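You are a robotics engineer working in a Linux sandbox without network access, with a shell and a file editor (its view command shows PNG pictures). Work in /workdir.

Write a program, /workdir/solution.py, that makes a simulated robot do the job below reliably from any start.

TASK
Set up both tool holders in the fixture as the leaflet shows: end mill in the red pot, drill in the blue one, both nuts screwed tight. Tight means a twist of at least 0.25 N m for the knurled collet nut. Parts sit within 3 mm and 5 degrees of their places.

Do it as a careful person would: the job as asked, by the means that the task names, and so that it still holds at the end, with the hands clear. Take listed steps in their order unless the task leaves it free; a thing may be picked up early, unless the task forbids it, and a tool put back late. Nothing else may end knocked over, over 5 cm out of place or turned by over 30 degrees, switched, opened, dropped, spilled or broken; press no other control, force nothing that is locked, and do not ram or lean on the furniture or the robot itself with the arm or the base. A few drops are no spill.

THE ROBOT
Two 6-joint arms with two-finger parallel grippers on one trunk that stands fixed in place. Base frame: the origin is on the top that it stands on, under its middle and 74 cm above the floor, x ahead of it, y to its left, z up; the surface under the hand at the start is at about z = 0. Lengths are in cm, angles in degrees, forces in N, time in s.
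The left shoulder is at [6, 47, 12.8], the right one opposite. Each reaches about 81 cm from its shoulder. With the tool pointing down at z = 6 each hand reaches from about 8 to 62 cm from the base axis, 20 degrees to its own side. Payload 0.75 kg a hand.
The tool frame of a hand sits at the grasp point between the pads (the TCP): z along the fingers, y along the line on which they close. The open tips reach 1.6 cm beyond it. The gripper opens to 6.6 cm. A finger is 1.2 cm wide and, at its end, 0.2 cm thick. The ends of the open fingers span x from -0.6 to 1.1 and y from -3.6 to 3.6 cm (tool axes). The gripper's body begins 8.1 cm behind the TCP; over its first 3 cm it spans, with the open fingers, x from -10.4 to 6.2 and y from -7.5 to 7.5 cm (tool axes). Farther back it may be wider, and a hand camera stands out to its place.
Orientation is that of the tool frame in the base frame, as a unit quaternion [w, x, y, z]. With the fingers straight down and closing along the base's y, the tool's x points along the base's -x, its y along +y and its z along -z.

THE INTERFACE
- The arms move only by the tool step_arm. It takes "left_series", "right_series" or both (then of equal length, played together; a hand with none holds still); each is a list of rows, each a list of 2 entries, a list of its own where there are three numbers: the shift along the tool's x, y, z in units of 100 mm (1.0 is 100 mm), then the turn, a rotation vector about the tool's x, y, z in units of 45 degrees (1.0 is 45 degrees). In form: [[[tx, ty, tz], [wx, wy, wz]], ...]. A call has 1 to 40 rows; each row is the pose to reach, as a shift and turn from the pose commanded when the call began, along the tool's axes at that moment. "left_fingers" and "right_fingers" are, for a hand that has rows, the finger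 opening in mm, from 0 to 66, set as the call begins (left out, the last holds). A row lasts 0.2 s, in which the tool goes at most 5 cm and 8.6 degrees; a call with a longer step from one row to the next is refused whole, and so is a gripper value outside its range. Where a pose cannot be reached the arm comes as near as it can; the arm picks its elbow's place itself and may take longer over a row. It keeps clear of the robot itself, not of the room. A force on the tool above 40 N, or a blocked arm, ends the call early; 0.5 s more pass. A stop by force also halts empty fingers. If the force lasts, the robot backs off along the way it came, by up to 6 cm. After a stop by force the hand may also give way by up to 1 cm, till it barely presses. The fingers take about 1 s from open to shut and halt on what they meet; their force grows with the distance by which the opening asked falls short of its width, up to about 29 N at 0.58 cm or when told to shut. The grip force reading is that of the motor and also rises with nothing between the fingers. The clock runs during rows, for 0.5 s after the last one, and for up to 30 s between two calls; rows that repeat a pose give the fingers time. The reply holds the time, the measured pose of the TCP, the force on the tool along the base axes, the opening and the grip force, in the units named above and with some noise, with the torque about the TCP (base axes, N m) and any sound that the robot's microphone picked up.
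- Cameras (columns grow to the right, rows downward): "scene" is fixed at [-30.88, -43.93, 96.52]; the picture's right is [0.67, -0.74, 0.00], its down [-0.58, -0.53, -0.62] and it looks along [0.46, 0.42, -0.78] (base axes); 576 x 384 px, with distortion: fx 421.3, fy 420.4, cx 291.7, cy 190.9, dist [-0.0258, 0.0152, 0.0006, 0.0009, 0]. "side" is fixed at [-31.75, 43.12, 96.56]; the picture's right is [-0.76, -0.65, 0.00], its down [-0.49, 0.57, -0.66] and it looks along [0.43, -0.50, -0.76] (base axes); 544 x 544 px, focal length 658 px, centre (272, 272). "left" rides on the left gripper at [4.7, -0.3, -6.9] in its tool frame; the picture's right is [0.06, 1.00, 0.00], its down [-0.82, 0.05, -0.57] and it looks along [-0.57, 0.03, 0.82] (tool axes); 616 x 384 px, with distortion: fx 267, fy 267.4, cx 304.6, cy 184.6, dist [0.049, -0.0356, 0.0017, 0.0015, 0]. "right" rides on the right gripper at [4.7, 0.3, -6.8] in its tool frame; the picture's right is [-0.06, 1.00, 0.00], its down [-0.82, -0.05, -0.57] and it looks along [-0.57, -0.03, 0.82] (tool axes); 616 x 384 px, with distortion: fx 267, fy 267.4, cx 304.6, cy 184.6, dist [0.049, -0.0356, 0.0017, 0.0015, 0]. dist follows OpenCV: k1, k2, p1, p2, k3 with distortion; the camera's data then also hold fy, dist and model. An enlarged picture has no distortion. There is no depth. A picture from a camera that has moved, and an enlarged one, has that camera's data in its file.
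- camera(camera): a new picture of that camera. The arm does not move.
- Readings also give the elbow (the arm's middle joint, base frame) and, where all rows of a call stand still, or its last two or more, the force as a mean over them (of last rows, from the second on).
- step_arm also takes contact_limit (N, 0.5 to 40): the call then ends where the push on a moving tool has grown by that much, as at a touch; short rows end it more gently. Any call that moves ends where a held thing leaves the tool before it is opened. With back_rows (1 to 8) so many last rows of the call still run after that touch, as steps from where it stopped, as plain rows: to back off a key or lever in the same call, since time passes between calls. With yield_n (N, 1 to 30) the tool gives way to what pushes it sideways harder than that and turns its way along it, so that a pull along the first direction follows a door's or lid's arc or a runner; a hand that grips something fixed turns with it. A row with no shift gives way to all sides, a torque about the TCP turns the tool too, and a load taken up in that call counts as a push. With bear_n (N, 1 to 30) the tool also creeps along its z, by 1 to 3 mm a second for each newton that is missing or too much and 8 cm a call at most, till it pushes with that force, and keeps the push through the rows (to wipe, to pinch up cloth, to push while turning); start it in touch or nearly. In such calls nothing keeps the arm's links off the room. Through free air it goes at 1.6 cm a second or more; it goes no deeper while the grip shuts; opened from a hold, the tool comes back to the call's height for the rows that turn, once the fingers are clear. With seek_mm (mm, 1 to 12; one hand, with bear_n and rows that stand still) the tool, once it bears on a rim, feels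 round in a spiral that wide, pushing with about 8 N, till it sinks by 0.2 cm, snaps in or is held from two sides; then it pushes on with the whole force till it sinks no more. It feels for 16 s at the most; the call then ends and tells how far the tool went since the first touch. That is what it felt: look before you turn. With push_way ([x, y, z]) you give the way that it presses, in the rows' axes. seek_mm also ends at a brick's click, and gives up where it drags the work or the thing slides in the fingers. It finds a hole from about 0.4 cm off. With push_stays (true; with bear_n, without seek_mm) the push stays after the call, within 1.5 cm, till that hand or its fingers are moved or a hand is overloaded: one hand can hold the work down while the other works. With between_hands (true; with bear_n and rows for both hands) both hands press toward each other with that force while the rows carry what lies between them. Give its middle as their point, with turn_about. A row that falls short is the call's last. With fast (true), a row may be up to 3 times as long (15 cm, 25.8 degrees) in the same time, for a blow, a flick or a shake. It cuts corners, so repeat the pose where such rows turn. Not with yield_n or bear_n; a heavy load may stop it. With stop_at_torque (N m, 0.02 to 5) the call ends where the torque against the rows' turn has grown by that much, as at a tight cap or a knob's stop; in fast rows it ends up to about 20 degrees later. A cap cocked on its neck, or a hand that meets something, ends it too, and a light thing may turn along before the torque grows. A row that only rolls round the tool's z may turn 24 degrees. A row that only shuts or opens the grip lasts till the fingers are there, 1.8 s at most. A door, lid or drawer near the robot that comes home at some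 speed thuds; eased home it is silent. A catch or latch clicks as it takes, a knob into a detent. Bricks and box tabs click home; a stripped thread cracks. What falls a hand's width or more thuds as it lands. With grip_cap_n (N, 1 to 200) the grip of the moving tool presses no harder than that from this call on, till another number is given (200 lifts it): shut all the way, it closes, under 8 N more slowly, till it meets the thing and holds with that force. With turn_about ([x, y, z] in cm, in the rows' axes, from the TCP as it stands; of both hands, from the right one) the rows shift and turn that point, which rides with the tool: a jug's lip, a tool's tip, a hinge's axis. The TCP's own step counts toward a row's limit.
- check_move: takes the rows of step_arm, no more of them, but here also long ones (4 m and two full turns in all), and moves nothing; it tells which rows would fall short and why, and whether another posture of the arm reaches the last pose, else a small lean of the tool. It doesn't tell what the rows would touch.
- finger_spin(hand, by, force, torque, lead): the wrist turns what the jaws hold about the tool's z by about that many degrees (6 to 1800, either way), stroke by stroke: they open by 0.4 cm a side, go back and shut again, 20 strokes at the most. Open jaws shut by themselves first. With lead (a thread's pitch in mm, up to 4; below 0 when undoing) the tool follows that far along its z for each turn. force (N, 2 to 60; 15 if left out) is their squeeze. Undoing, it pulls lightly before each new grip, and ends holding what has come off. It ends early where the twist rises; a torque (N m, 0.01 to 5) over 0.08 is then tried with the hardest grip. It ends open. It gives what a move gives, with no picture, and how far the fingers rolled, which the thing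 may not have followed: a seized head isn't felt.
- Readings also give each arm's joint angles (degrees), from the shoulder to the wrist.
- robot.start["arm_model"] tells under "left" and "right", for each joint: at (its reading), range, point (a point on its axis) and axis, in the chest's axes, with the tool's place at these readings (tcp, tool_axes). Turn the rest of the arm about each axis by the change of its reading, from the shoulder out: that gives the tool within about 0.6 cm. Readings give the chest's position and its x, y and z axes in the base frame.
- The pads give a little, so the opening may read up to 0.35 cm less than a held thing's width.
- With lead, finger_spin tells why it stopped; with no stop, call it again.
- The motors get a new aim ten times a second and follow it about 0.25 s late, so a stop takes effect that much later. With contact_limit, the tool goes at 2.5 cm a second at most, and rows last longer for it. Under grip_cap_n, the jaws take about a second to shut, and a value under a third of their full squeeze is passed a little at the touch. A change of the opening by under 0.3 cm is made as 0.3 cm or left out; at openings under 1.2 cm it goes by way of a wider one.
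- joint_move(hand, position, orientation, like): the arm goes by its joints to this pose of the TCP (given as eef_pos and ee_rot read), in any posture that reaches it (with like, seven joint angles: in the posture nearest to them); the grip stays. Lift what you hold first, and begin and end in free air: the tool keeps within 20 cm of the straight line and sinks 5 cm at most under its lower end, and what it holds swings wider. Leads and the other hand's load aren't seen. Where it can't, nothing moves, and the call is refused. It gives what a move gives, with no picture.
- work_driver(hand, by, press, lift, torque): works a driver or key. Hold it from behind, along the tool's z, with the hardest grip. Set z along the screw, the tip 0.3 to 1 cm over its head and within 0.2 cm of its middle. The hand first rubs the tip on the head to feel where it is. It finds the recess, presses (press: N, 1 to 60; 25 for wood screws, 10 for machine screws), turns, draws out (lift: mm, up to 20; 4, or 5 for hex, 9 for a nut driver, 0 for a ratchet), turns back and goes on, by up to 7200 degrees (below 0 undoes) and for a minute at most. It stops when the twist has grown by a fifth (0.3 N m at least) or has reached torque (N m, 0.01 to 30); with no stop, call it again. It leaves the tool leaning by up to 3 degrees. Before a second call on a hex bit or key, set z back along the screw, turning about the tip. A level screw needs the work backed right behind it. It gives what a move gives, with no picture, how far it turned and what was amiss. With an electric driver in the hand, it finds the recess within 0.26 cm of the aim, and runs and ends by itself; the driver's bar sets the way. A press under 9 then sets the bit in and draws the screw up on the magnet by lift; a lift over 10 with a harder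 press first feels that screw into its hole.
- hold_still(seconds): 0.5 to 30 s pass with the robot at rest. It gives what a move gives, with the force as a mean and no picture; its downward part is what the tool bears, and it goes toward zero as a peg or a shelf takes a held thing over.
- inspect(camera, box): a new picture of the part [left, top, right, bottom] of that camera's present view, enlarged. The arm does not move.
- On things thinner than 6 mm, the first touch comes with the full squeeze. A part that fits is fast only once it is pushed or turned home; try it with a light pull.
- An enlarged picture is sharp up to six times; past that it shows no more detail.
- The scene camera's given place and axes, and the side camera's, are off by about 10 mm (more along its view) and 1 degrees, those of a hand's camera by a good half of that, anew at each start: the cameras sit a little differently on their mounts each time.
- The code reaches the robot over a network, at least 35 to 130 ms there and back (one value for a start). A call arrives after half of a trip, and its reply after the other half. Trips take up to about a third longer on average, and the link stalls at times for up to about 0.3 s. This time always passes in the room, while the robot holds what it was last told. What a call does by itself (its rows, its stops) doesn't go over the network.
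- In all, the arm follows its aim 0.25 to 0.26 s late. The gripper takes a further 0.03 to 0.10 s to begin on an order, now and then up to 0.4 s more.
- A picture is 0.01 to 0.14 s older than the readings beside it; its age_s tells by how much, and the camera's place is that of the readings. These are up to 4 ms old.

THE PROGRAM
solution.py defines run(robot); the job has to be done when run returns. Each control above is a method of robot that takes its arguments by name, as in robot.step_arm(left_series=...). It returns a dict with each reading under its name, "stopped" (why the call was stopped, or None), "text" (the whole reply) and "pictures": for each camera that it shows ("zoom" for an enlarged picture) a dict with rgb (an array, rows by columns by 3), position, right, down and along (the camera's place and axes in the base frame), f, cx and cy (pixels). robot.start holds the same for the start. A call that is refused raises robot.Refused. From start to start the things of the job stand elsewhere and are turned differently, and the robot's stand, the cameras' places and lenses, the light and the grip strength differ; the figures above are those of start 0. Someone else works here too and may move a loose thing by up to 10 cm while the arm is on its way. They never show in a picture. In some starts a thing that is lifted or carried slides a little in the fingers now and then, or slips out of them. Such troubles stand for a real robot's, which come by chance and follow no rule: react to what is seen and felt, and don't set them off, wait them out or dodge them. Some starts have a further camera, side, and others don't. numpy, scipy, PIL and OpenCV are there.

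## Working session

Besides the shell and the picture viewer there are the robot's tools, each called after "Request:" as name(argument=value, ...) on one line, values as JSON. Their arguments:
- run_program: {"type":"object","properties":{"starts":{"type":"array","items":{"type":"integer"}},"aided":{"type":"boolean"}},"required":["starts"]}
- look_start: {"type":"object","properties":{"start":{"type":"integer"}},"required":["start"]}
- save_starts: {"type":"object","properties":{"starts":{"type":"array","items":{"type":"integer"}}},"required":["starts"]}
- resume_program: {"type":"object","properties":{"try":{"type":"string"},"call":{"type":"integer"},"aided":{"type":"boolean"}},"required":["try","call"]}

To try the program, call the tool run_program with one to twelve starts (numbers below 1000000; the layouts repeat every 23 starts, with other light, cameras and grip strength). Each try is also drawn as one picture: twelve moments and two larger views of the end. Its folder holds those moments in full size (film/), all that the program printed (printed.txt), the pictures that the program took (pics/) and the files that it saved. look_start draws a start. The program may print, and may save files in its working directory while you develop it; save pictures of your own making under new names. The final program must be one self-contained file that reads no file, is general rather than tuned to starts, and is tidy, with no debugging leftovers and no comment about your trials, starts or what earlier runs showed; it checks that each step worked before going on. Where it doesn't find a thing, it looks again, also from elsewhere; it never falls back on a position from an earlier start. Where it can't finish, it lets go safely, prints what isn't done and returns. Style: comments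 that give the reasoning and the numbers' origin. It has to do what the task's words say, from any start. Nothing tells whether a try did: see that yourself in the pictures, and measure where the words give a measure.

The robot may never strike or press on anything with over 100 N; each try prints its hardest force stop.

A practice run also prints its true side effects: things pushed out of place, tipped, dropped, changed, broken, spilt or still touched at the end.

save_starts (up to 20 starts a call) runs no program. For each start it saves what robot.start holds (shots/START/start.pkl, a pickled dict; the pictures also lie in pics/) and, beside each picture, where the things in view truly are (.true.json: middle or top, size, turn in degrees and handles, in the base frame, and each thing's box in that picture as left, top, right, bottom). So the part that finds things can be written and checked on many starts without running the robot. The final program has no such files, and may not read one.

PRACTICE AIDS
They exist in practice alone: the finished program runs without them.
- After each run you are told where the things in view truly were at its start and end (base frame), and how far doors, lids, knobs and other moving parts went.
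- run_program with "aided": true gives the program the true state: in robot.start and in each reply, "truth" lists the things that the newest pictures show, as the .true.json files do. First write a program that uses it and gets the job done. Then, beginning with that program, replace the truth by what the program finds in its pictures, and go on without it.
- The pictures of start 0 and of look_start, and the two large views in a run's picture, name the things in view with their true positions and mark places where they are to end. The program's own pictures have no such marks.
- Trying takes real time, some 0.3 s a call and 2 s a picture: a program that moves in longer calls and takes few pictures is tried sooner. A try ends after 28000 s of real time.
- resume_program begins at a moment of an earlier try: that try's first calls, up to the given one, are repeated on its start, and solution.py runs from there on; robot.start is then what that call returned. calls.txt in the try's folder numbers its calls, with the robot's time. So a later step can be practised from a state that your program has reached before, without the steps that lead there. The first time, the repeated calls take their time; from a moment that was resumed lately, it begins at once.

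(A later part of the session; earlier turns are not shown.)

```bash
cd /workdir; cat src/50_bench*
```

```text
# ---------------------------------------------------------------------------------------------
# The bench: what is known of it, getting about over it, and finding things on it.
# ---------------------------------------------------------------------------------------------

class Stuck(Exception):
    """A step could not be done this time."""


class Unseen(Stuck):
    """There is no place to take a picture from."""


class Unanchored(Stuck):
    """A picture that should show the fixture does not."""


class Lost(Stuck):
    """A thing was looked for all over the bench in vain."""


def area(xs, ys, step):
    return grid(np.arange(*xs, step), np.arange(*ys, step))


# How far a guess may be off (shift, turn): for what stands flat, and for what may lean or lie.
FLAT = np.diag([1, 1, 0.02, 0.002, 0.002, 0.12])
LOOSE = np.diag([0.6, 0.6, 0.5, 0.15, 0.15, 0.15])
SMALL = np.diag([0.4, 0.4, 0.2, 0.05, 0.05, 0.15])

# To find a thing: its solid, the paint that tells it from others, its rests (on the table, on the
# board, in the board's holes or in the stand), the spots to try first, and how coarse these are.
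Kind = namedtuple('Kind', 'solid mark rests home spread')
LEFT_SIDE, RIGHT_SIDE = area((-10, 42), (-2, 44), 1.0), area((-2, 36), (-42, -8), 0.5)
TABLE_TOP = area((-21, 57), (-64, 57), 0.5)
KINDS = {
    'leaflet': Kind(LEAFLET, 'paper', resting(LEAFLET, [13.3], yaws=36), area((32, 54), (-28, 16), 2), FLAT),
    'board': Kind(BOARD, 'cream', resting(BOARD, [1.18], yaws=24)[:12], area((0, 36), (-42, -8), 1.5), FLAT),
    'stand': Kind(STAND, 'cream', resting(STAND, [4.41], yaws=24)[:12], area((-4, 38), (0, 38), 1.5), FLAT),
}
for colour, coat in (('blue', 'gold'), ('red', 'violet')):
    collet, cutter = COLLETS[colour], CUTTERS[colour]
    KINDS[colour, 'holder'] = Kind(HOLDER, None, np.concatenate(
        [resting(HOLDER, [6.45, 8], [0, 180]), resting(HOLDER, [2.2], [78, 95], 24),
         resting(HOLDER, [3.2], [65, 90, 115], 24)]), LEFT_SIDE, LOOSE)
    KINDS[colour, 'collet'] = Kind(collet, colour, np.concatenate(
        [resting(collet, [1.7, 2.5, 3.8], [0, 180]),
         resting(collet, [1.15, 3.25], [83], 12)]), RIGHT_SIDE, SMALL)
    KINDS[colour, 'cutter'] = Kind(cutter, coat, np.concatenate(
        [resting(cutter, [4.9], [0, 180]), resting(cutter, [0.5, 2.6], [90], 24),
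         resting(cutter, [1.6], [65, 115], 24)]), RIGHT_SIDE, SMALL)
    KINDS[colour, 'nut'] = Kind(NUT, 'black', np.concatenate(
        [resting(NUT, [1.2, 3.3]), resting(NUT, [2.1, 4.1], [90], 8)]), RIGHT_SIDE, SMALL)

# Until it is found, the leaflet may be anywhere at the back. Parts may be moved at any time, so
# the hands travel above a standing holder's height on the left and a cutter's on the right.
UNSEEN_LEAFLET = Thing(Solid([block('other', (28, 58), (-42, 28), (0, 27.5))]))
LITTER = [Thing(Solid([block('other', (-14, 42), ys, (-20, top))]))
          for ys, top in (((-4, 44), 13.5), ((-44, 0), 9))]


def tool_attitude(arm, point, tilt=0.0, lean=0.0, roll=0.0):
    """The tool pointing down over a point, tilted outward, leant sideways and rolled."""
    bearing = heading(point - arm.shoulder[:3, 3])
    return spin(Z, bearing) @ spin(Y, np.pi - tilt) @ spin(X, lean) @ spin(Z, roll)


def effort(a, b):
    """Roughly the seconds that a move from the joints a to b takes."""
    return (np.abs(b - a) * (3.0, 3.0, 2.5, 1.6, 1.6, 1.6)).max(-1)


def duration(path):
    return effort(path[:-1], path[1:]).sum()


def join_trees(trees, clear):
    """Grow two lists of paths, each from one end of a move, toward random postures till they meet."""
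    ends = np.array([tree[0][0] for tree in trees])
    low = np.maximum(ends.min(0) - np.array([20, 25, 40, 40, 40, 60]) * DEG, LOWEST)
    high = np.minimum(ends.max(0) + np.array([20, 25, 40, 40, 40, 60]) * DEG, HIGHEST)
    low[4] = max(low[4], 15 * DEG)

    def nearest(tree, q):
        return tree[effort(np.array([path[-1] for path in tree]), q).argmin()]

    for turn in range(600):
        target = RNG.uniform(low, high)
        branch = nearest(trees[turn % 2], target)
        q = branch[-1] + (target - branch[-1]) * min(1, 0.7 / effort(branch[-1], target))
        if clear(branch[-1], q):
            trees[turn % 2].append(branch + [q])
            a, b = (nearest(tree, q) for tree in trees)
            if clear(a[-1], b[-1]):
                return np.array(a + b[::-1])
    return None


def shortened(path, clear):
    """The path with random corners cut."""
    for _ in range(30):
        i, j = np.sort(RNG.integers(len(path) - 1, size=2))
        a, b = (path[k] + RNG.choice([0, 0.5, 1]) * (path[k + 1] - path[k]) for k in (i, j))
        cut = np.vstack([path[:i + 1], a, b, path[j + 1:]])
        if duration(cut) < duration(path) - 0.05 and clear(a, b):
            path = cut[np.r_[True, effort(cut[:-1], cut[1:]) > 1e-9]]
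    return path


class Bench:
    """things are the places of all that is found, views the pictures that still hold good,
    and held is the name of what is in a hand, with its pose in the tool's frame."""

    def __init__(self, robot):
        self.left, self.right = Arm(robot, 'left'), Arm(robot, 'right')
        self.things, self.views, self.held, self.active = {}, [], {}, self.left

    def known(self, *but):
        return [thing for name, thing in self.things.items() if name not in but] + ROOM

    def obstacles(self, *but):
        return self.known(*but, *self.held) + ([] if 'leaflet' in self.things else [UNSEEN_LEAFLET])

    def cargo(self):
        """Small balls all over what is held, in the tool's frame."""
        for name, grip in self.held.items():
            return balls(place(grip, KINDS[name].solid.skin), 0.3)
        return None

    # -- getting about ------------------------------------------------------------------------

    def route(self, arm, goal, margin=2.0):
        """Joint waypoints to the goal that keep the margin, or None.

        The margin allows for the sag and lag of a moving arm. Over an end that is itself nearer
        to something, the path need only not come nearer still."""
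        ends = np.array([arm.q, goal])
        tools = arm.tool_at(ends, arm.load)
        rules = [(things, cargo, slope, arm.clearance(ends, things, carried=cargo) - 0.3)
                 for things, cargo, slope in ((LITTER, None, 1.0), (self.obstacles(), self.cargo(), 0.15))]

        def clear(a, b):
            qs = np.linspace(a, b, 3 + int(effort(a, b) / 0.1))
            away = np.linalg.norm(arm.tool_at(qs, arm.load)[:, None, :2, 3] - tools[:, :2, 3], axis=2)
            return all((arm.clearance(qs[k::3], things, carried=cargo)
                        >= np.minimum(margin, (gaps + slope * away[k::3]).min(1))).all()
                       for k in range(3) for things, cargo, slope, gaps in rules)

        # Mostly it is enough to rise at the one end and come down at the other.
        trees = []
        for end, tool in zip(ends, tools):
            rises = arm.solve(pose(np.outer((3, 6, 10, 15, 20), Z)) @ tool)
            trees.append([[end]] + [[end, q] for q in rises if np.isfinite(q).all() and clear(end, q)])
        paths = [np.array(a + b[::-1]) for a, b in product(*trees)]
        for path, (a, b) in sorted(zip(paths, product(*trees)), key=lambda item: duration(item[0])):
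            if clear(a[-1], b[-1]):
                return path[1:]
        path = join_trees(trees, clear)
        return None if path is None else shortened(path, clear)[1:]

    def move(self, arm, path, speed, **options):
        if path is None or not np.isfinite(path).all():
            raise Stuck(f'no clear way for the {arm.side} arm')
        if not arm.follow(path, speed, **options):
            reason = arm.reply['stopped'] or 'out of reach'
            if "robot's body" in arm.reply['text']:
                self.shy_away(arm)
            raise Stuck(f'the {arm.side} arm was stopped ({reason})')

    def shy_away(self, arm):
        """The robot judges its distance from its own parts by the bare readings. Where it has
        refused to go on, the nearest part gets a wider berth. Small steps away from there are
        refused as well, so the hand makes one of 2.5 cm, to where it has the most room."""
        gaps = arm.gaps(arm.q[None], TRUNK)[2:, 0]
        if gaps.min() < 3:
            TRUNK[gaps.argmin()].berth += max(gaps.min(), 0) + 0.3
        steps = arm.solve(pose(np.multiply.outer(BEARINGS, (0.8, 1.6, 2.5)).swapaxes(1, 2)) @ arm.tool)
        steps = steps[np.isfinite(steps).all((1, 2))]
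        if len(steps):
            room = arm.clearance(steps.reshape(-1, 6), self.obstacles(), carried=self.cargo())
            best = steps[room.reshape(-1, 3).sum(1).argmax(), -1]
            arm.send(np.tile(arm.aim + best - arm.q, (2, 1)))

    def travel(self, arm, goal, speed=20.0, **options):
        path = self.route(arm, goal)
        self.move(arm, self.route(arm, goal, margin=1.0) if path is None else path, speed, **options)

    def park(self, arm):
        """High at the arm's own side, where it is in nobody's way."""
        goal = np.array([-5 * arm.sign, 0, 75, 0, 105, 0]) * DEG
        if effort(arm.q, goal) > 0.2:
            self.travel(arm, goal)

    def use(self, arm):
        """Only one arm is over the bench at a time."""
        self.park(self.left if arm is self.right else self.right)
        self.active = arm
        return arm

    def arm_for(self, point):
        """The arm on that point's side. The middle of the bench is as good for either."""
        return self.use(self.active if abs(point[1] + 3) < 11 else self.left if point[1] > 0 else self.right)

    # -- looking ------------------------------------------------------------------------------

    def sees(self, view, camera, points, but=()):
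        """Which points a hand's camera at this pose would show, its fingers as in the view."""
        seen = view.shows(place(inverse(camera), points))
        for thing in self.known(*but, *self.held):
            seen[seen] = ~thing.hides(camera[:3, 3], points[seen])
        return seen

    def look_at(self, arm, points, distance, earlier=(), but=(), slant=0.0):
        """Take a picture of the points, as near and as slanted as asked if there is room for that."""
        for scale, least in ((1, slant), (1.25, slant / 2), (1.6, 0)):
            for q in self.viewpoints(arm, points, distance * scale, earlier, but, least):
                path = self.route(arm, q)
                if path is not None:
                    self.move(arm, path, 20, opening=None if self.held else WIDE_OPEN)
                    return self.look(arm)
        raise Unseen(f'no place for the {arm.side} hand to look from')

    def viewpoints(self, arm, points, distance, earlier, but, slant):
        """The best few postures in which the camera shows the points, and from another side than
        in the earlier views. slant is the least angle of the line of sight from the vertical."""
        need, before = np.ones(len(points)), []
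        for view in earlier:
            rays = points - view.eye
            seen = self.sees(view, view.T, points, but) & (np.linalg.norm(rays, axis=1) < 1.6 * distance)
            need = need * np.where(seen, 0.45, 1)
            before.append((seen, rays))
        count = 800
        aims = points[RNG.choice(len(points), count, p=need / need.sum())]
        aims = (aims + np.average(points, 0, need)) / 2
        attitudes = RNG.uniform(-1, 1, (3, count)) * [[50], [35], [140]] * DEG
        cameras = tool_attitude(arm, aims, *attitudes) @ arm.mount
        # The upper middle of the picture, 15 degrees off the camera's axis, is clear of the fingers.
        sight = rotate(cameras, [(0, -0.26, 0.97)])[:, 0]
        cameras[:, :3, 3] = aims - sight * distance * RNG.uniform(0.9, 1.35, (count, 1))
        qs = arm.solve(cameras @ inverse(arm.mount))
        slants = angle_between(sight, -Z)
        good = np.flatnonzero(np.isfinite(qs[:, 0]) & (slants >= slant) & (slants < 60 * DEG))
        if len(good):
            room = arm.clearance(qs[good], self.obstacles() + LITTER, WIDE_OPEN, self.cargo())
            good = good[room > 2.0][:80]
        merit = np.zeros(len(good))
        for i, k in enumerate(good):
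            rays = points - cameras[k, :3, 3]
            worth = need * self.sees(arm.first_view, cameras[k], points, but)
            worth *= np.minimum(1, 1.2 * distance / np.linalg.norm(rays, axis=1)) ** 2
            for seen, old in before:
                worth *= np.where(seen, np.minimum(1, 0.2 + angle_between(rays, old) / (35 * DEG)), 1)
            merit[i] = worth.sum() / (6 + effort(arm.q, qs[k]))
        return qs[good[np.argsort(-merit)[:min(3, (merit > 0).sum())]]]

    def look_over(self, arm, name, earlier=(), slant=0.0):
        """Take a close picture of a thing whose place is known."""
        thing = self.things[name]
        axis = np.outer(np.linspace(0, thing.solid.high[2], 30), Z)
        points = place(thing.T, np.vstack([some(thing.solid.creases[:, :3], 100), axis]))
        points = points[np.min([other.gap(points) for other in self.known(name)], 0) > 0.1]
        return self.look_at(arm, some(points, 40), 18 + thing.solid.radius, earlier, [name], slant)

    def look(self, arm):
        """Take a picture; where it shows the fixture, that sharpens the arm's calibration."""
        view = arm.look()
        for name, grip in self.held.items():
            self.things[name].T = view.tool @ grip
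        fit = self.sight_fixture(view)
        view.anchored = fit is not None
        if view.anchored:
            flat = pose(place(fit.T, 6 * Z) * (1, 1, 0), heading(fit.T[:3, 0]) * Z)
            fixture = self.things.setdefault('fixture', Thing(FIXTURE, flat))
            # The fixture stands loose. After eight sightings an arm is true to 2 mm from near by,
            # and to a degree more from afar. If the plate's ends are off by more, it has moved.
            off = np.linalg.norm(place(flat - fixture.T, np.outer((-10, 10), X)), axis=1).max()
            far = max(np.linalg.norm(view.eye - fixture.middle) - 18, 0)
            if len(arm.sightings) >= 4 and off > max(0.35, 2.35 - len(arm.sightings) / 4) + 0.025 * far:
                self.shift_fixture(flat)
            arm.add_sighting(view, fit)
            # Once other things are placed by it, the fixture's place is no longer open to change.
            free = len(self.things) == 1
            arms = [one for one in (self.left, self.right) if one.sightings] if free else [arm]
            calibrate(arms, fixture, free)
            view.place()
        self.views = self.views[-13:] + [view]
        return view

    def with_fixture_at(self, T):
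        """The things as they would be if the fixture had gone to T with all that is in its pots."""
        things, before = dict(self.things), self.things['fixture'].T
        for name, thing in self.things.items():
            over_pots = (np.abs(place(inverse(before), thing.middle)[:2]) < (7.6, 3.1)).all()
            if over_pots and name not in self.held:
                things[name] = Thing(thing.solid, T @ inverse(before) @ thing.T)
        return things

    def shift_fixture(self, T):
        """Move the fixture to T, and rewrite the sightings as if it had always been there."""
        change = inverse(self.things['fixture'].T) @ T
        for arm in (self.left, self.right):
            arm.sightings = [(q, load, seen @ change, spread) for q, load, seen, spread in arm.sightings]
        for name, thing in self.with_fixture_at(T).items():
            self.things[name].T = thing.T

    def sight_fixture(self, view):
        """The fixture's fit in a view, or None. It is sought where it was, near there, and all over."""
        def fit_at(T, *how):
            things = self.with_fixture_at(T) if self.things else {}
            others = [thing for name, thing in things.items() if name != 'fixture']
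            return Fit(FIXTURE, T, [view], others + ROOM, *how)

        last, calibrated = self.things.get('fixture'), len(view.arm.sightings) >= 3
        if calibrated:
            fit = fit_at(last.T, LOOSE / 3)
            if fit.count < 60 or fit.support > 0.62:
                return fit if fit.count >= 60 else None
            view.expect([TABLE] + self.known('fixture'))
            fit = fit_at(polish(FIXTURE, last.T[None], [view], FLAT / 2)[0], LOOSE / 3)
            if fit.count >= 80 and fit.support > 0.68:
                return fit
        # An uncalibrated hand may point 10 degrees off: 7 cm sideways and 3 cm in height at the table.
        view.expect([TABLE] + ROOM + [self.things[name] for name in self.held])
        rests = resting(FIXTURE, FIXTURE.middle[2] + np.array([0] if calibrated else [-3, 0, 3]), yaws=20)
        if last is not None:
            rests = rests[angle_between(rests[:, :3, 0], last.T[:3, 0]) < 45 * DEG]
        found = search(FIXTURE, rests, area((0, 34), (-26, 16), 1.5), [view], LOOSE * 1.5)
        fits = [fit_at(T, LOOSE * 2, (8, 6, 4, 3, 2, 2)) for T in found]
        fits = [fit for fit in fits if fit.count > 250 and fit.support > 0.62]
        # True fits score 1.3 to 1.8 in edges and colours together, chance fits under 1.1.
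        scores = [fit.support + view.rate(FIXTURE, fit.T[None])[0] for fit in fits]
        return fits[np.argmax(scores)] if max(scores, default=0) > 1.25 else None

    def look_at_fixture(self, arm, earlier):
        if 'fixture' in self.things:
            points = place(self.things['fixture'].T, some(FIXTURE.creases[:, :3], 50))
        else:
            points = np.insert(area((6, 28), (-16, 6), 4), 2, 4, axis=1)
        return self.look_at(arm, points, 32, earlier, ['fixture'], 15 * DEG)

    def get_bearings(self, arm):
        """Find the camera's mount and the fixture, and calibrate the arm on four sightings."""
        mounted, views = arm.find_mount(arm.first_view), []
        for _ in range(10):
            views.append(self.look_at_fixture(arm, views))
            if not mounted:
                arm.sightings.clear()
                mounted = arm.find_mount(views[-1])
            if len(arm.sightings) >= 4:
                return
        raise Stuck(f'the {arm.side} hand cannot make out its fingers and the fixture')

    # -- finding ------------------------------------------------------------------------------

    def candidates(self, name, views, last, spots):
        """Poses for a thing, the likeliest first: near its last one, at its places on the board,
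        caught on top of a pot or of what stands in it, and only then at any of the spots."""
        solid, _, rests, _, spread = KINDS[name]
        guesses = [] if last is None else [last.T]
        if name[1] in BOARD_PLACES and 'board' in self.things:
            guesses += list(self.things['board'].T @ pose(BOARD_PLACES[name[1]]))
        polished = [polish(solid, T[None], views, spread * 0.6) for T in guesses]
        if last is not None:
            perches = grid(list(POT_X.values()), (0,), (11 if solid is HOLDER else 16,)) - solid.middle
            polished += [anyhow(solid, T, views, 1.3) for T in self.things['fixture'].T @ pose(perches)]
        yield from (T for T, score in sorted(polished, key=lambda item: -item[1]) if score > 0)
        yield from search(solid, rests, spots, views, spread, 4)

    def at_rest(self, name, T):
        """A fit may be 0.4 cm off in height, but a small part rests on something. If it is nearly
        upright, it stands on the table, in the board or on it; a cutter on the table lies level."""
        if name[1] not in BOARD_PLACES:
            return T
        solid = KINDS[name].solid
        x, y, z = place(T, solid.middle)
        over_board = 'board' in self.things and self.things['board'].gap(np.array([[x, y, 1]]))[0] < 0
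        floor = min((0.8, 2.08) if over_board else (0,), key=lambda floor: abs(floor - T[2, 3]))
        if T[2, 2] > np.cos(20 * DEG) and abs(floor - T[2, 3]) < (1.0 if over_board else 0.5):
            return pose((x, y, floor))
        if name[1] == 'cutter' and abs(T[2, 2]) < 0.3 and z < solid.high[1] + 0.8:
            flat = pose((x, y, solid.high[1])) @ aligning(Z, unit(T[:3, 2] * (1, 1, 0))) @ pose(-solid.middle)
            if min(thing.gap(place(flat, solid.skin)).min() for thing in self.known(name)) > -0.2:
                return flat
        return pose(max(sunk(solid, T), 0) * Z) @ T

    def spot(self, name, spots, last=None, doubted=()):
        """Search the views for a thing. Its pose and True if two near views from different sides
        show it; else the pose that is most worth a closer look, or None, and False."""
        solid, mark, _, _, spread = KINDS[name]
        views, others, hopes = self.views, self.known(name), [(0, None)]
        for view in views:
            view.place()
            view.expect([TABLE] + others)
        for T in self.candidates(name, views, last, spots) if views else ():
            middle = place(T, solid.middle)
            if any(twin.solid is solid and np.linalg.norm(middle - twin.middle) < 2.5 for twin in others):
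                continue
            scores, poses = map(np.array, zip(*[view.witness(solid, T) for view in views]))
            # The right part agrees by 0.4 or more in a near view, a wrong one by -0.4 or less.
            share = agreement(solid, poses, views, mark)
            # From beyond 35 cm a small part is only a dozen pixels wide.
            rays = np.array([view.eye for view in views]) - middle
            votes = np.flatnonzero((scores > 0.25) & (np.linalg.norm(rays, axis=1) < 32 + 2 * solid.radius))
            if share > 0.1 and angle_between(rays[votes, None], rays[votes]).max(initial=0) > 25 * DEG:
                near = [views[k] for k in votes[np.argsort(np.linalg.norm(rays[votes], axis=1))]]
                if not isinstance(name, str):
                    near = near[:4]
                    T = tumble(solid, T, near, others, spread)
                supports = [Fit(solid, view.witness(solid, T)[1], [view], others, spread / 2).support
                            for view in near]
                # A holder that is fitted wrongly may still have half of its edges supported.
                if np.mean(supports) > (0.57 if solid is HOLDER else 0.45) and sunk(solid, T) < 0.9:
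                    return self.at_rest(name, Fit(solid, T, near, others, spread / 2).T), True
            doubts = sum(np.linalg.norm(middle - point) < 1.5 for point in doubted)
            if share > -0.3 and scores.max() > 0.25 and doubts < 4:
                hopes.append(((scores.max() + share + 0.3) / (1 + doubts / 2), T))
        return max(hopes, key=lambda hope: hope[0])[1], False

    def find(self, name):
        """Look about till a thing is found: round where it last was, then on its own side of the
        bench, then all over. Where it seems to be gets a closer look, four at most for one place."""
        kind, last, doubted = KINDS[name], self.things.pop(name, None), []
        regions = [kind.home] * 6
        if last is not None:
            regions = [TABLE_TOP[np.linalg.norm(TABLE_TOP - last.middle[:2], axis=1) < 16]] * 3 + regions[3:]
        if not isinstance(name, str):
            left, front = TABLE_TOP[:, 1] > 0, TABLE_TOP[:, 0] > 15
            for quarter in (left & front, left & ~front, ~left & ~front, ~left & front):
                regions += [TABLE_TOP[quarter]] * 3
        for region in regions:
            points = np.insert(some(region, 120), 2, 2, axis=1)
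            for glance in range(4):
                T, sure = self.spot(name, region, last, doubted)
                if sure:
                    self.things[name] = Thing(kind.solid, T)
                    return
                if T is None or glance == 3:
                    break
                doubted.append(place(T, kind.solid.middle))
                self.glance(place(T, some(kind.solid.creases[:, :3], 120)), 18 + kind.solid.radius, 25 * DEG)
            self.glance(points, 32, 0)
        raise Lost(f'the {describe(name)} is not to be seen')

    def glance(self, points, distance, slant):
        """Look at the points from a new side, if a hand can get to see them at all."""
        with suppress(Unseen):
            self.look_at(self.arm_for(points.mean(0)), points, distance, self.views, slant=slant)


def describe(name):
    if isinstance(name, str):
        return name
    colour, part = name
    if part == 'cutter':
        return {'red': 'end mill', 'blue': 'drill'}[colour]
    return f'{part} for the {colour} pot'
```

```bash
cd /workdir; cat src/40_arm*; cat build.py; cat dev/hooks.py dev/hooks2.py | head -200
```

```text
# ---------------------------------------------------------------------------------------------
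# The arms. Lengths, ranges and joint order are those of robot.start["arm_model"].
# Joints: waist, shoulder, elbow, forearm roll, wrist pitch, wrist roll.
# ---------------------------------------------------------------------------------------------

UPPER_ARM, FOREARM, HAND = np.array([5.955, 0, 30]), 30.0, 20.0
JOINT_AXES = (2, 1, 1, 2, 1, 2)
LINKS = pose([(0, 0, 0), (0, 0, 0), UPPER_ARM, (0, 0, FOREARM), (0, 0, 0), (0, 0, 0)])
# The ranges, less 4 degrees so that an aim may lead the joint. The elbow, straight at 11
# degrees, is kept bent.
LOWEST = np.array([-171, -100, 24, -171, -101, -171]) * DEG
HIGHEST = np.array([171, 66, 174, 171, 122, 171]) * DEG
WIDE_OPEN = 6.6


def link_frames(q):
    """The frames of the six links and of the tool, seen from the shoulder."""
    frames, T = [], np.eye(4)
    for j, axis in enumerate(JOINT_AXES):
        a, b = (axis + 1) % 3, (axis + 2) % 3
        link = np.tile(LINKS[j], q.shape[:-1] + (1, 1))
        link[..., a, a] = link[..., b, b] = np.cos(q[..., j])
        link[..., b, a] = np.sin(q[..., j])
        link[..., a, b] = -link[..., b, a]
        T = T @ link
        frames.append(T)
    return np.stack(frames + [T @ pose(HAND * Z)], -3)


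def joint_angles(T):
    """Joints for tool poses seen from the shoulder, elbow up and wrist bent down; nan if too far."""
    wrist = T[..., :3, 3] - HAND * T[..., :3, 2]
    out, far = np.hypot(wrist[..., 0], wrist[..., 1]), np.linalg.norm(wrist, axis=-1)
    length, bend = np.linalg.norm(UPPER_ARM), np.arctan2(UPPER_ARM[0], UPPER_ARM[2])
    cosine = (far ** 2 + length ** 2 - FOREARM ** 2) / (2 * far * length)
    upper = np.arctan2(out, wrist[..., 2]) - np.arccos(np.clip(cosine, -1, 1))
    fore = np.arctan2(out - length * np.sin(upper), wrist[..., 2] - length * np.cos(upper))
    M = inverse(spin(Z, heading(wrist)) @ spin(Y, fore)) @ T
    q = np.stack([heading(wrist), upper - bend, fore - upper + bend, heading(M[..., :2, 2]),
                  np.arccos(np.clip(M[..., 2, 2], -1, 1)), np.arctan2(M[..., 2, 1], -M[..., 2, 0])], -1)
    return np.where(np.abs(cosine)[..., None] < 1, q, np.nan)


def jacobian(frames):
    """Twist of the tool (shift of the TCP, turn) per radian of each joint, one joint a row."""
    axes = np.stack([frames[..., j, :3, axis] for j, axis in enumerate(JOINT_AXES)], -2)
    return np.concatenate([np.cross(axes, frames[..., 6:, :3, 3] - frames[..., :6, :3, 3]), axes], -1)


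def gravity_torques(q, load):
    """N m on each joint. Link masses (kg) are rough; the calibration scales what they cause."""
    frames = link_frames(q)
    axes, torques = jacobian(frames)[..., 3:], 0
    for link, middle, mass in ((1, (3, 0, 21), 0.8), (2, (0, 0, 16), 0.75), (5, (-1, 0, 10), 0.8),
                               (5, (0, 0, HAND), load)):
        lever = place(frames[..., link, :, :], middle)[..., None, :] - frames[..., :6, :3, 3]
        arm = (np.cross(Z, lever) * axes).sum(-1) * (np.arange(6) <= link)
        torques = torques + 0.098 * np.asarray(mass)[..., None] * arm
    return torques


def told_camera(picture):
    axes = np.array([picture[axis] for axis in ('right', 'down', 'along')]).T
    return pose(picture['position'], Rotation.from_matrix(axes).as_rotvec())


def balls(points, radius):
    points = np.asarray(points, float).reshape(-1, 3)
    return np.c_[points, np.full(len(points), radius)]


@lru_cache(maxsize=32)
def body_balls(opening):
    """Balls (x, y, z, radius) that cover the upper arm, the forearm and the hand, by frame."""
    upper = np.vstack([balls(grid((0,), (0,), (14, 18, 22, 26)), 2.2),
                       balls(grid((0, 3, 6), (-1.8, 1.8), (30,)), 2.2)])
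    fore = balls(grid((0,), (0,), np.linspace(2, 30, 8)), 4)
    fingers = []
    for back in (0, 0.4, 0.8, 1.3, 1.9, 2.6, 3.4, 4.3, 5.3, 6.4, 7.5, 8.7):
        low, high = finger_corners(back)[[0, 3]]
        counts = np.ceil((high - low)[:2] / (0.5 + 0.15 * back)).astype(int) + 1
        section = grid(*map(np.linspace, low[:2], high[:2], counts), low[2:])
        fingers.append(section[((section == low) | (section == high))[:, :2].any(1)])
    fingers = np.vstack(fingers) + (0, opening / 2, 0)
    # The body is the box that the robot's description gives; then the wrist motor and the camera.
    body = grid(np.linspace(-9.2, 5, 9), np.linspace(-6.3, 6.3, 8), (-9.3, -11.5))
    hand = [balls([fingers, fingers * (1, -1, 1)], 0), balls(body, 1.2),
            balls(grid((-4, 0), (-2, 2), (-15, -19)), 4), balls(grid((5.4,), (-1, 1), (-7.9,)), 2.3)]
    return {1: upper, 2: fore, 6: np.vstack(hand)}


class Arm:
    """One arm: what it reads, where it truly is, and how to make it go where it should.

    q always means joint readings. The readings are off by degrees, so true poses come from a
    model with joint offsets, give under load, and shifts of the foot and of the camera, which is
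    fitted anew whenever the hand's camera sees the fixture."""

    # Expected sizes of the model's terms: offsets, give per N m, foot twist, camera twist.
    SPREAD = np.r_[[4 * DEG] * 6, np.array([0.01, 0.15, 0.2, 1, 1, 0.01]) * DEG,
                   [0.8] * 3, [0.7 * DEG] * 3, [0.04] * 3, [0.2 * DEG] * 3]

    def __init__(self, robot, side):
        self.robot, self.side = robot, side
        self.sign = 1 if side == 'left' else -1
        self.shoulder = pose((6, 47 * self.sign, 12.8))
        self.terms, self.sightings, self.load = np.zeros(24), [], 0.0
        self.read(robot.start)
        self.lose_aim()
        picture = robot.start['pictures'][side]
        self.told_mount = inverse(self.nominal(self.q)) @ told_camera(picture)
        self.seat = self.mount = self.told_mount
        self.table_colour = table_colour(colour_features(picture['rgb']), np.array([-0.27, -0.09, 4.4]))
        self.first_view = View(picture, self)

    def nominal(self, q):
        return self.shoulder @ link_frames(q)[..., 6, :, :]

    def read(self, reply):
        """Take the readings. Joints and tool pose are both rounded, so they are averaged."""
        self.reply = reply
        q = np.delete(reply[self.side + '_joint angles'], 2) * DEG
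        q *= np.where([1, 0, 0, 1, 0, 1], -self.sign, 1)
        frames = self.shoulder @ link_frames(q)
        turn = Rotation.from_quat(np.roll(reply[self.side + '_ee_rot'], -1))
        miss = np.r_[reply[self.side + '_eef_pos'] - frames[6, :3, 3],
                     (turn * Rotation.from_matrix(frames[6, :3, :3]).inv()).as_rotvec()]
        scale = 0.03 * DEG / np.r_[[0.01] * 3, [0.04 * DEG] * 3]
        J = jacobian(frames) * scale
        self.q = q + np.linalg.solve(J @ J.T + np.eye(6), J @ (miss * scale))
        self.opening = reply[self.side + '_grip_width']
        self.borne = reply[self.side + '_ft_force'][2]

    # -- where the arm truly is ---------------------------------------------------------------

    def frames_at(self, q, load, terms=None):
        terms = self.terms if terms is None else terms
        true = q + terms[..., :6] + terms[..., 6:12] * gravity_torques(q, load)
        return (self.shoulder @ twist(terms[..., 12:18]))[..., None, :, :] @ link_frames(true)

    def tool_at(self, q, load):
        return self.frames_at(q, load)[..., 6, :, :]

    @property
    def tool(self):
        return self.tool_at(self.q, self.load)

    def solve(self, T):
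        """The readings at which the tool truly is at T; nan where it cannot get there."""
        true = joint_angles(inverse(self.shoulder @ twist(self.terms[12:18])) @ T)
        q = true - self.terms[:6]
        for _ in range(2):
            q = true - self.terms[:6] - self.terms[6:12] * gravity_torques(q, self.load)
        # A nearly straight wrist would make the two roll joints whirl, so that is ruled out too.
        good = ((q > LOWEST) & (q < HIGHEST)).all(-1) & (q[..., 4] > 14 * DEG)
        return np.where(good[..., None], q, np.nan)

    def look(self, box=None):
        if box is None:
            reply = self.robot.camera(camera=self.side)
        else:
            reply = self.robot.inspect(camera=self.side, box=box)
        picture = reply['pictures'][self.side if box is None else 'zoom']
        # The joints creep a little at rest; the picture's own data say where they are now.
        self.q = joint_angles(inverse(self.shoulder) @ told_camera(picture) @ inverse(self.told_mount))
        return View(picture, self)

    def find_mount(self, view):
        """Find where the camera sits on the hand, from the fingers in its picture."""
        edges, best = FingerEdges(view.opening), None
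        # The mount is off by up to 1.5 cm, or 50 px, so the fit begins from the best of many shifts.
        shifts = grid(*[np.linspace(-1.6, 1.6, 17)] * 3)
        local = place(inverse(self.mount) @ pose(shifts), edges.rows[::3, :3])
        uv = view.project(local)
        along = view.project(local + 0.01 * rotate(inverse(self.mount), edges.rows[::3, 3:])) - uv
        u, v = np.moveaxis(np.clip(uv + 0.5, 0, view.size - 1).astype(int), -1, 0)
        distance = view.edge_distance[np.round(heading(along) / np.pi * 8).astype(int) % 8, v, u]
        for shift in shifts[np.argsort(np.minimum(distance, 8).mean(1, dtype=float))[:6]]:
            fit = Fit(edges, view.tool @ pose(shift), [view], None,
                      np.diag([0.5] * 3 + [0.4 * DEG] * 3), reaches=(8, 5, 3, 2, 2))
            best = fit if best is None or fit.support > best.support else best
        if best.support > 0.7:
            self.seat = self.mount = inverse(best.T) @ view.T
            view.place()
        return best.support > 0.7

    def misfits(self, terms, stands):
        """For rows of model terms and fixture poses: the sightings' errors, in standard deviations.

        The model misses by about 0.5 mm and 0.15 degrees, but alike at like postures; so the
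        newest sighting is trusted most, and the model is exact where the hand is now."""
        q, load, seen, covariance = map(np.array, zip(*self.sightings))
        apart = np.minimum(np.abs(q - q[-1]).max(1) / (20 * DEG), 1)
        apart[:-1] = np.maximum(apart[:-1], 0.4)
        miss = (0.1 + apart)[:, None] * np.r_[[0.05] * 3, [0.15 * DEG] * 3]
        whiten = np.linalg.inv(np.linalg.cholesky(covariance + miss[..., None] ** 2 * np.eye(6)))
        cameras = self.frames_at(q, load, terms)[..., 6, :, :] @ self.seat @ twist(terms[..., 18:])
        errors = (whiten @ untwist(inverse(cameras) @ stands @ inverse(seen))[..., None])[..., 0]
        # A sighting that is over 5 deviations off is probably wrong, and counts for less.
        return (errors / np.sqrt(1 + (errors[0] ** 2).sum(1) / 25)[:, None]).reshape(len(terms), -1)

    def add_sighting(self, view, fit):
        """Note the fixture's pose in the camera's frame, with the covariance of a twist there."""
        lever = place(inverse(view.T), place(fit.T, FIXTURE.middle))
        R = view.T[:3, :3].T
        A = np.block([[R, np.cross(lever, R.T).T], [np.zeros((3, 3)), R]])
        covariance = A @ np.linalg.inv(fit.weight + np.eye(6) * 1e-2) @ A.T
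        self.sightings.append((view.q, view.load, inverse(view.T) @ fit.T, covariance))

    # -- moving -------------------------------------------------------------------------------

    def lead(self, q, way):
        """How far the aims must lead the joints to drag them to q, each going its way (+1, -1).

        Measured with small steps: the soft servos sag with the torque on them, and friction,
        which grows with that torque, holds a joint till the aim is some tenths of a degree away."""
        torque = gravity_torques(q, self.load)
        sag = torque * (0, 0.2, 0.08, 0.4, 0.3, 0)
        band = np.array([0.16, 0.52, 0.1, 0.12, 0.19, 0.21]) + np.abs(torque) * (0, 0.09, 0.1, 0.09, 0, 0)
        return (way * band - sag) * DEG

    def lose_aim(self):
        """After a stop the robot's own aim is unknown; begin again from the likeliest."""
        self.way, self.moves = np.zeros(6), 0
        self.aim = self.q + self.lead(self.q, self.way)

    def send(self, aims, opening=None, **options):
        """Play joint aims as rows. True unless the robot stopped early."""
        for first in range(0, len(aims), 40):
            chunk = aims[first:first + 40]
            steps = untwist(inverse(self.nominal(self.aim)) @ self.nominal(chunk))
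            rows = (steps / np.repeat([10, 45 * DEG], 3)).reshape(-1, 2, 3).tolist()
            options[self.side + '_series'] = rows
            if opening is not None:
                options[self.side + '_fingers'] = float(np.clip(opening, 0, WIDE_OPEN) * 10)
            self.read(self.robot.step_arm(**options))
            if self.reply['stopped'] or 'out of reach' in self.reply['text']:
                self.lose_aim()
                return False
            self.aim = chunk[-1]
        return True

    def follow(self, path, speed=20.0, free=True, turning=None, **options):
        """Go through the joint waypoints at up to speed cm/s and turning degrees/s. Rows count from
        the robot's own aim, which is never told: after a free move, the readings correct it."""
        path, aims, moved = np.vstack([self.q, path]), [self.aim], np.zeros(6, bool)
        # In fine work, a joint that goes on as it last went keeps the lead that it has now.
        onward = self.way * (not free)
        extra = self.aim - self.q - self.lead(self.q, self.way)
        for a, b in zip(path, path[1:]):
            moving = np.abs(b - a) > 0.02 * DEG
            self.way, moved = np.where(moving, np.sign(b - a), self.way), moved | moving
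            leg = np.linspace(a, b, 2 + int(np.abs(b - a).max() / (2 * DEG)))
            leads = self.lead(leg, self.way) + extra * (self.way == onward)
            aims += list(np.where(moved, leg + leads, self.aim))
        aims = np.array(aims)
        poses = self.nominal(aims)
        steps = untwist(inverse(poses[:-1]) @ poses[1:])
        # A row lasts 0.2 s and may turn 8.6 degrees; slow moves turn more slowly too.
        turning = turning or min(37.5, 7.5 + 2.5 * speed)
        cost = np.maximum(np.linalg.norm(steps[:, :3], axis=1) / (0.2 * speed),
                          np.linalg.norm(steps[:, 3:], axis=1) / (0.2 * turning * DEG))
        cost = np.r_[0, np.cumsum(cost + 1e-9)]
        # Easing in and out keeps the soft arm and what hangs in the fingers from swinging.
        count = int(np.ceil(cost[-1])) + 2
        pace = np.minimum(np.minimum(np.arange(count), np.arange(count)[::-1]) + 1, 3) / 3
        times = np.r_[np.cumsum(pace) / pace.sum(), 1] * cost[-1]
        done = self.send(np.array([np.interp(times, cost, joint) for joint in aims.T]).T, **options)
        if done and free:
            self.moves += 1
            self.aim = self.aim - moved * (path[-1] - self.q) / min(self.moves + 0.1, 3)
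        return done

    def line(self, goal, start=None):
        """Joint waypoints along which the tool goes straight to the goal; nan where it cannot."""
< truncated lines 276-289 >
...lack(way) / 2, (2, 1)))
        self.way = np.where(way == 0, self.way, way * (way * (self.q - before) > 0.04 * DEG))
        return done

    def settle(self, point, target, tolerance, upward=0.4):
        """Bring a point that rides with the tool to the target. Returns the miss that is left.

        A joint that is moved lands about 0.06 degrees off, and farther if it has slack to take up;
        so the set of joints is chosen that leaves the least miss with that counted in. A miss in
        height counts by the factor upward, and a degree of tilt counts as 0.7 mm."""
        weights, spent = np.array([1, 1, upward, 4, 4, 4]), 0
        for _ in range(10):
            frames = self.frames_at(self.q, self.load)
            miss = np.r_[target - place(frames[6], point), 0, 0, 0] * weights
            # A miss of 1 cm, or nudges that add up to half as much again, mean something is in the way.
            spent += np.linalg.norm(miss)
            if not tolerance < np.linalg.norm(miss) < 1.0 or spent > 1.5:
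                break
            frames[6] = frames[6] @ pose(point)
            options = []
            for chosen in list(product((0, 1), repeat=6))[1:]:
                J = jacobian(frames) * np.outer(chosen, weights)
                by = np.linalg.solve(J @ J.T + np.eye(6), J @ miss)
                scatter = 0.06 * DEG + 0.2 * self.slack(np.sign(by))
                options.append((((by @ J - miss) ** 2).sum() + ((J * scatter[:, None]) ** 2).sum(), by))
            if not self.nudge(min(options, key=lambda option: option[0])[1]):
                break
        return np.linalg.norm((target - place(self.tool, point)) * weights[:3])

    def relax(self):
        """Stay here without pressing: the aims go to the middle of the joints' slack."""
        self.way = np.zeros(6)
        self.send(np.tile(self.q + self.lead(self.q, self.way), (2, 1)))

    def carry(self, mass):
        """With another load, the joints no longer stand at the edge of their slack."""
        self.load, self.way = mass, np.zeros(6)

    def fingers(self, opening, force=200):
        """Open to that many cm, or shut (0) with at most that many N."""
        return self.send(np.array([self.aim]), opening, grip_cap_n=force)

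    def roll(self, angle, step=20 * DEG, wait=0, **options):
        """Turn the last joint alone, clockwise from behind, by at most step in each row. The first
        rows wait for the fingers. Returns the twist in N m that the hand then holds against."""
        turns = np.linspace(0, angle, 1 + int(np.ceil(abs(angle) / step)))
        self.way[5] = np.sign(angle)
        self.send(self.aim + np.outer(np.pad(turns, (wait, 2), 'edge'), np.eye(6)[5]), **options)
        return -self.tool[:3, 2] @ self.reply[self.side + '_moment']

    def gaps(self, qs, things, opening=None, carried=None):
        """The arm's least gaps from the table, from itself and from each thing: a row for each,
        with a column for each of the postures qs.

        carried are more balls, in the tool's frame. The upper arm stands on the arm's own foot."""
        frames = self.frames_at(qs, self.load)
        body = dict(body_balls(round(self.opening if opening is None else opening, 1)))
        if carried is not None:
            body[6] = np.vstack([body[6], carried])
        points = np.concatenate([place(frames[:, link], b[:, :3]) for link, b in body.items()], 1)
        radii = np.concatenate([b[:, 3] for b in body.values()])
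        # The robot refuses to bring a hand within about 6 cm of its own upper arm's axis.
        hand = place(inverse(frames[:, 1]) @ frames[:, 6], body[6][:, :3])
        own = np.linalg.norm(hand - np.clip(hand[..., 2:], 0, 30) * Z, axis=-1) - body[6][:, 3] - 6
        rows = [thing.gap(points) - radii - thing.berth for thing in things]
        return np.array([row.min(1) for row in [points[..., 2] - radii, own] + rows])

    @property
    def altitude(self):
        """The height of the hand's lowest point over the table."""
        return self.gaps(self.q[None], [])[0, 0]

    def clearance(self, qs, things, opening=None, carried=None):
        return self.gaps(qs, things, opening, carried).min(0)


def calibrate(arms, fixture, free):
    """Fit the arms' models to their sightings, and with free also the fixture's place."""
    spread = np.r_[np.tile(Arm.SPREAD, len(arms)), np.array([10, 10, 1]) * (1 if free else 1e-6)]
    x = np.r_[np.concatenate([arm.terms for arm in arms]), 0, 0, 0] / spread
    trials = 1e-4 * np.vstack([0 * x, np.eye(len(x))])[:, None]

    def unpack(x):
        values = x * spread
        stand = fixture.T @ pose(values[..., -3:] * (1, 1, 0), values[..., -3:] * Z)
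        return np.split(values[..., :-3], len(arms), -1), stand

    for _ in range(4):
        terms, stands = unpack(x + trials)
        errors = np.hstack([arm.misfits(own, stands) for arm, own in zip(arms, terms)])
        J = (errors[1:] - errors[0]) / 1e-4
        x = x - np.linalg.solve(J @ J.T + np.eye(len(x)), J @ errors[0] + x)
    terms, fixture.T = unpack(x)
    for arm, own in zip(arms, terms):
        arm.terms, arm.mount = own, arm.seat @ twist(own[18:])
import sys,glob
src='\n\n'.join(open(f).read().rstrip('\n')+'\n' for f in sorted(glob.glob('/workdir/src/*.py')))
open('/workdir/dev/sol.py','w').write(src)
extra=sys.argv[1:] 
if extra==['lib']: sys.exit()
if extra!=['final']:
    for f in ['dev/hooks.py','dev/hooks2.py']+extra: src+='\n\n'+open('/workdir/'+f).read()
open('/workdir/solution.py','w').write(src)
print(len(src.splitlines()),'lines')
# ===== dev hooks (not in the final program) =====
import pickle as _pk, time as _tm, traceback as _tb
np.set_printoptions(precision=2, suppress=True, linewidth=200)
_LOG = open('log.txt', 'w')
_STATE = dict(t=0.0, n=0, views=[], calls=[], truth={}, bench=None, npic=0)
import builtins; _print = builtins.print
def log(*a):
    _print(f"[{_STATE['n']:3d} {_STATE['t']:6.1f} c{_tm.process_time():5.0f}]", *a, file=_LOG, flush=True)
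class _Spy:
    def __init__(s, r):
        s.r = r; s.start = r.start; s.Refused = r.Refused; s.note(r.start)
    def note(s, r):
        _STATE['t'] = r.get('time', _STATE['t'])
        _STATE['last_truth'] = r.get('truth')
    def __getattr__(s, name):
        def call(**kw):
            r = getattr(s.r, name)(**kw); _STATE['n'] += 1; s.note(r)
            _STATE['calls'].append((name, kw, {k: v for k, v in r.items() if k != 'pictures'}))
            extra = [l for l in r['text'].split('\n') if any(w in l for w in ('leant', 'out of reach', 'sound', 'heard', 'thud', 'click', 'crack'))]
            if r.get('stopped') or extra: log('!!', name, r.get('stopped'), extra)
            if _STATE['t'] > _STATE.get('limit', 1500): raise TimeoutError('dev limit')
            return r
        return call
_vinit = View.__init__
def _view_init(s, picture, arm):
    _vinit(s, picture, arm); s.anchored = False
    s.rec = dict(n=_STATE['n'], side=arm.side, q=arm.q, opening=arm.opening, load=arm.load, meta={k: v for k, v in picture.items() if k != 'rgb'},
                 png=cv2.imencode('.jpg', picture['rgb'], [1, 98, cv2.IMWRITE_JPEG_SAMPLING_FACTOR, cv2.IMWRITE_JPEG_SAMPLING_FACTOR_444])[1], truth=_STATE.get('last_truth'))
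    _STATE['views'].append(s.rec)
View.__init__ = _view_init
_vplace = View.place
def _snap(b):
    return {k: t.T.copy() for k, t in b.things.items()}
_look = Bench.look
def _bench_look(s, arm, *a, **k):
    v = _look(s, arm, *a, **k)
    v.rec.update(terms=arm.terms.copy(), seat=arm.seat, mount=arm.mount, things=_snap(s), anchored=v.anchored, table=arm.table_colour)
    log('look', len(_STATE['views']) - 1, arm.side, 'tcp', v.tool[:3, 3], 'q', (arm.q / DEG).round(), 'anch', v.anchored, _STATE.get('fit'))
    return v
Bench.look = _bench_look
_finit = Fit.__init__
def _fit_init(s, solid, guess, *a, **k):
    _finit(s, solid, guess, *a, **k)
    _STATE['fit'] = (round(float(s.support), 2), s.count, round(float(np.linalg.norm(place(s.T, solid.middle) - place(guess, solid.middle))), 2))
Fit.__init__ = _fit_init
_binit = Bench.__init__
def _bench_init(s, robot):
    _STATE['bench'] = s; _binit(s, robot)
Bench.__init__ = _bench_init
def _save():
    b = _STATE['bench']
    _pk.dump(dict(views=_STATE['views'], calls=_STATE['calls'], things=_snap(b), arms={a.side: dict(terms=a.terms, seat=a.seat, mount=a.mount, table=a.table_colour, sightings=a.sightings) for a in (b.left, b.right)}), open('rec.pkl', 'wb'))
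def wrap_run(f):
    def run(robot):
        try: f(_Spy(robot))
        except Exception:
            log(_tb.format_exc()); _print(_tb.format_exc()[-120:])
        finally: _save()
    return run
_spot = Bench.spot
def _bench_spot(s, name, *a):
    _STATE['fit'] = None; T, sure = _spot(s, name, *a)
    log('spot', name, sure, None if T is None else (place(T, KINDS[name].solid.middle), round(angle_between(T[:3, 2], Z) / DEG)), _STATE.get('fit'))
    return T, sure
Bench.spot = _bench_spot
if 'run' in globals(): run = wrap_run(run)
def _P(T): return f'{T[:3,3]} tilt {angle_between(T[:3,2],Z)/DEG:.1f}'
def _trace(cls, name, show):
    f = getattr(cls, name)
    def g(s, *a, **k):
        r = f(s, *a, **k)
        try: log(name, show(s, r, *a, **k))
        except Exception as e: log(name, 'show failed', repr(e))
        return r
    setattr(cls, name, g)
def _grip(g): return f'foot {g[:3,3]} slant {np.arctan2(-g[0,2],-g[2,2])/DEG:.1f} side {np.arcsin(g[1,2])/DEG:.1f}'
_trace(Hands, 'choose', lambda s, g, n, d: f'{n} {d} ' + ('None' if g is None else f'{g.arm.side} {tuple(g.hold)[:3]} open {g.opening:.1f} {_grip(g.grip)}'))
_trace(Hands, 'confirm', lambda s, r, v, n: f"{r} {_P(s.things[n].T)} {_STATE['fit']} {_truth_near(s, n)}")
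_trace(Hands, 'measure', lambda s, r, a, n, *x: f"{_grip(s.held[n])} | {_P(s.things[n].T)} alike {len(s.alike)}{'*' if s.alike[-1] is r else ''} w {a.opening} {_truth_near(s, n)}")
_trace(Hands, 'lower', lambda s, r, a, by, *x: f"{by:.2f} short {r:.2f} tcp {a.tool[:3,3]} F {a.reply[a.side+'_ft_force']}")
_trace(Arm, 'settle', lambda a, r, p, t, *x: f"{r:.2f} miss {t-place(a.tool,p)} n {_STATE.pop('nudges',0)}")
_trace(Arm, 'nudge', lambda a, r, by: (_STATE.update(nudges=_STATE.get('nudges',0)+1), f'  go by {by/DEG} way {a.way} tcp {a.tool[:3,3]}')[1])
_trace(Bench, 'shift_fixture', lambda s, r, T: f"{T[:2,3]} {heading(T[:3,0])/DEG:.1f} TRUE {truth_of('fixture')}")
_trace(Bench, 'find', lambda s, r, n: f"{n} {s.things[n].middle} {_P(s.things[n].T)}")
_trace(Hands, 'put_down', lambda s, r, a, n: f"{n} {_P(s.things[n].T)}")
_trace(Job, 'turning_plan', lambda s, r, n, h, e, sw: f"room {r[0]:.1f} sweep {sw/DEG:.0f}")
_trace(Arm, 'fingers', lambda a, r, *x: f"{np.round(x,1)} -> {a.opening} {a.reply[a.side+'_grasp_force']} z {a.tool[2,3]:.2f}")
def _word(n): return {'holder': 'holder', 'collet': n[0] + ' collet', 'cutter': {'red': 'mill', 'blue': 'drill'}[n[0]], 'nut': 'nut'}[n[1]]
def _truth_near(s, n):
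    c = truth_of(_word(n))
    if not c: return ''
    t = min(c, key=lambda t: np.linalg.norm(t[0] - s.things[n].middle))
    return f"TRUE d {t[0] - s.things[n].middle} tilt {t[1]}"
def _truth_in(s, n):
    tr = _STATE['views'][-1]['truth']
    if not tr: return ''
    fx = [t for t in tr if 'fixture' in t['name']]; c = [t for t in tr if _word(n) in t['name']]
    if not c or not fx: return 'not in truth'
    p = s.over_pot(n, 0)[:3, 3]
    t = min(c, key=lambda t: np.linalg.norm(np.array(t['centre'][:2]) - p[:2]))
    return f"TRUE foot {t['centre'][2] - KINDS[n].solid.middle[2]:.1f} off {np.linalg.norm(np.array(t['centre'][:2]) - p[:2]):.1f} tilt {t['tilt']} yaw {wrap(t['yaw'] - fx[0]['yaw'], 180):.0f} fix {fx[0]['centre'][:2]} {fx[0]['yaw']}"
_agree = agreement
def agreement(*a):
    _STATE['agree'] = _agree(*a); return _STATE['agree']
def _insp(s, r, n):
    T = inverse(s.over_pot(n, 0)) @ s.things[n].T
    return f"{n} {r} {_P(T)} yaw {wrap(heading(T[:3,0]),np.pi)/DEG:.0f} {_STATE['fit']} ag {_STATE.pop('agree', 9):.2f} {_truth_in(s, n)}"
_trace(Job, 'inspect', _insp)
def _rolled(a, r, an, *x, **k):
    t = ''
    if _STATE.get('roll_truth') and an > 0:
        reply = a.reply; a.robot.camera(camera='scene'); p = a.tool[:3, 3]
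        t = [(x['centre'], x['tilt'], x['yaw']) for x in _STATE['last_truth'] or () if 'fixture' in x['name'] or 'nut' in x['name'] and np.linalg.norm(x['centre'] - p) < 4]
    return f"{an/DEG:.0f} twist {r:.2f} lag {(a.aim[5]-a.q[5])/DEG:.1f} tcp {a.tool[:3,3]} roll {a.q[5]/DEG:.1f} w {a.opening} {a.reply[a.side+'_grasp_force']} F {np.array(a.reply[a.side+'_ft_force']).round()} {t}"
_trace(Arm, 'roll', _rolled)
def print(*a):
    log('PRINT', *a)
    if _STATE.get('echo') or str(a[0])[:4] in ('Not ', 'Both'): _print(*a)
_follow = Arm.follow
def _arm_follow(s, path, speed=20.0, free=True, **k):
    r = _follow(s, path, speed, free, **k); e = s.tool[:3, 3] - s.tool_at(np.asarray(path)[-1], s.load)[:3, 3]
    log('  go', s.side[0], 'v', speed, 'tcp', s.tool[:3, 3], 'err', e, 'dq', (s.q - np.asarray(path)[-1]) / DEG, 'F', np.array(s.reply[s.side + '_ft_force']).round(), 'M', s.reply[s.side + '_moment'][2])
    return r
Arm.follow = _arm_follow
def _after(cls, name):
    f = getattr(cls, name)
    def g(s, *a, **k):
        r = f(s, *a, **k); _STATE['views'][-1]['after'] = _snap(s); _STATE['views'][-1]['held'] = dict(s.held); return r
    setattr(cls, name, g)
for _n in ('confirm', 'measure', 'inspect'): _after(Job, _n)
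def checkpoint(b, label):
    arms = {a.side: {k: v for k, v in a.__dict__.items() if k not in ('robot', 'first_view')} for a in (b.left, b.right)}
    for d in arms.values(): d['reply'] = {k: v for k, v in d['reply'].items() if k != 'pictures'}
    _pk.dump(dict(arms=arms, things=_snap(b), held=b.held, n=_STATE['n'], active=b.active.side, first={r['side']: r for r in _STATE['views'][:2]},
                  grasp=b.grasp and b.grasp._replace(arm=b.grasp.arm.side)._asdict() | dict(hold=tuple(b.grasp.hold))), open(f'cp_{label}.pkl', 'wb'))
    log('CHECKPOINT', label, 'call', _STATE['n'])
def restore(robot, run, label):
    C = _pk.load(open(f'/workdir/runs/{run}/cp_{label}.pkl', 'rb'))
    pics = {k: dict(r['meta'], rgb=cv2.imdecode(r['png'], 1)) for k, r in C['first'].items()}
    robot.start = dict(robot.start, pictures=pics); b = Job(robot); _STATE['n'] = C['n']
    for a in (b.left, b.right): a.__dict__.update(C['arms'][a.side]); a.first_view.__dict__.pop('cover', None)
    b.things = {k: Thing(FIXTURE if k == 'fixture' else KINDS[k].solid, T) for k, T in C['things'].items()}
    b.held, b.active = C['held'], getattr(b, C['active'])
    if C['grasp']: g = C['grasp']; b.grasp = Grasp(getattr(b, g['arm']), Hold(*g['hold']), g['grip'], g['opening'])
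    return b
def truth_of(word):
    return [(np.array(t['centre']), t['tilt'], t['yaw']) for t in _STATE['views'][-1]['truth'] or () if word in t['name']]
_install = Job.install
def _job_install(s, n):
    checkpoint(s, n[0] + '_' + n[1]); _install(s, n)
Job.install = _job_install
```

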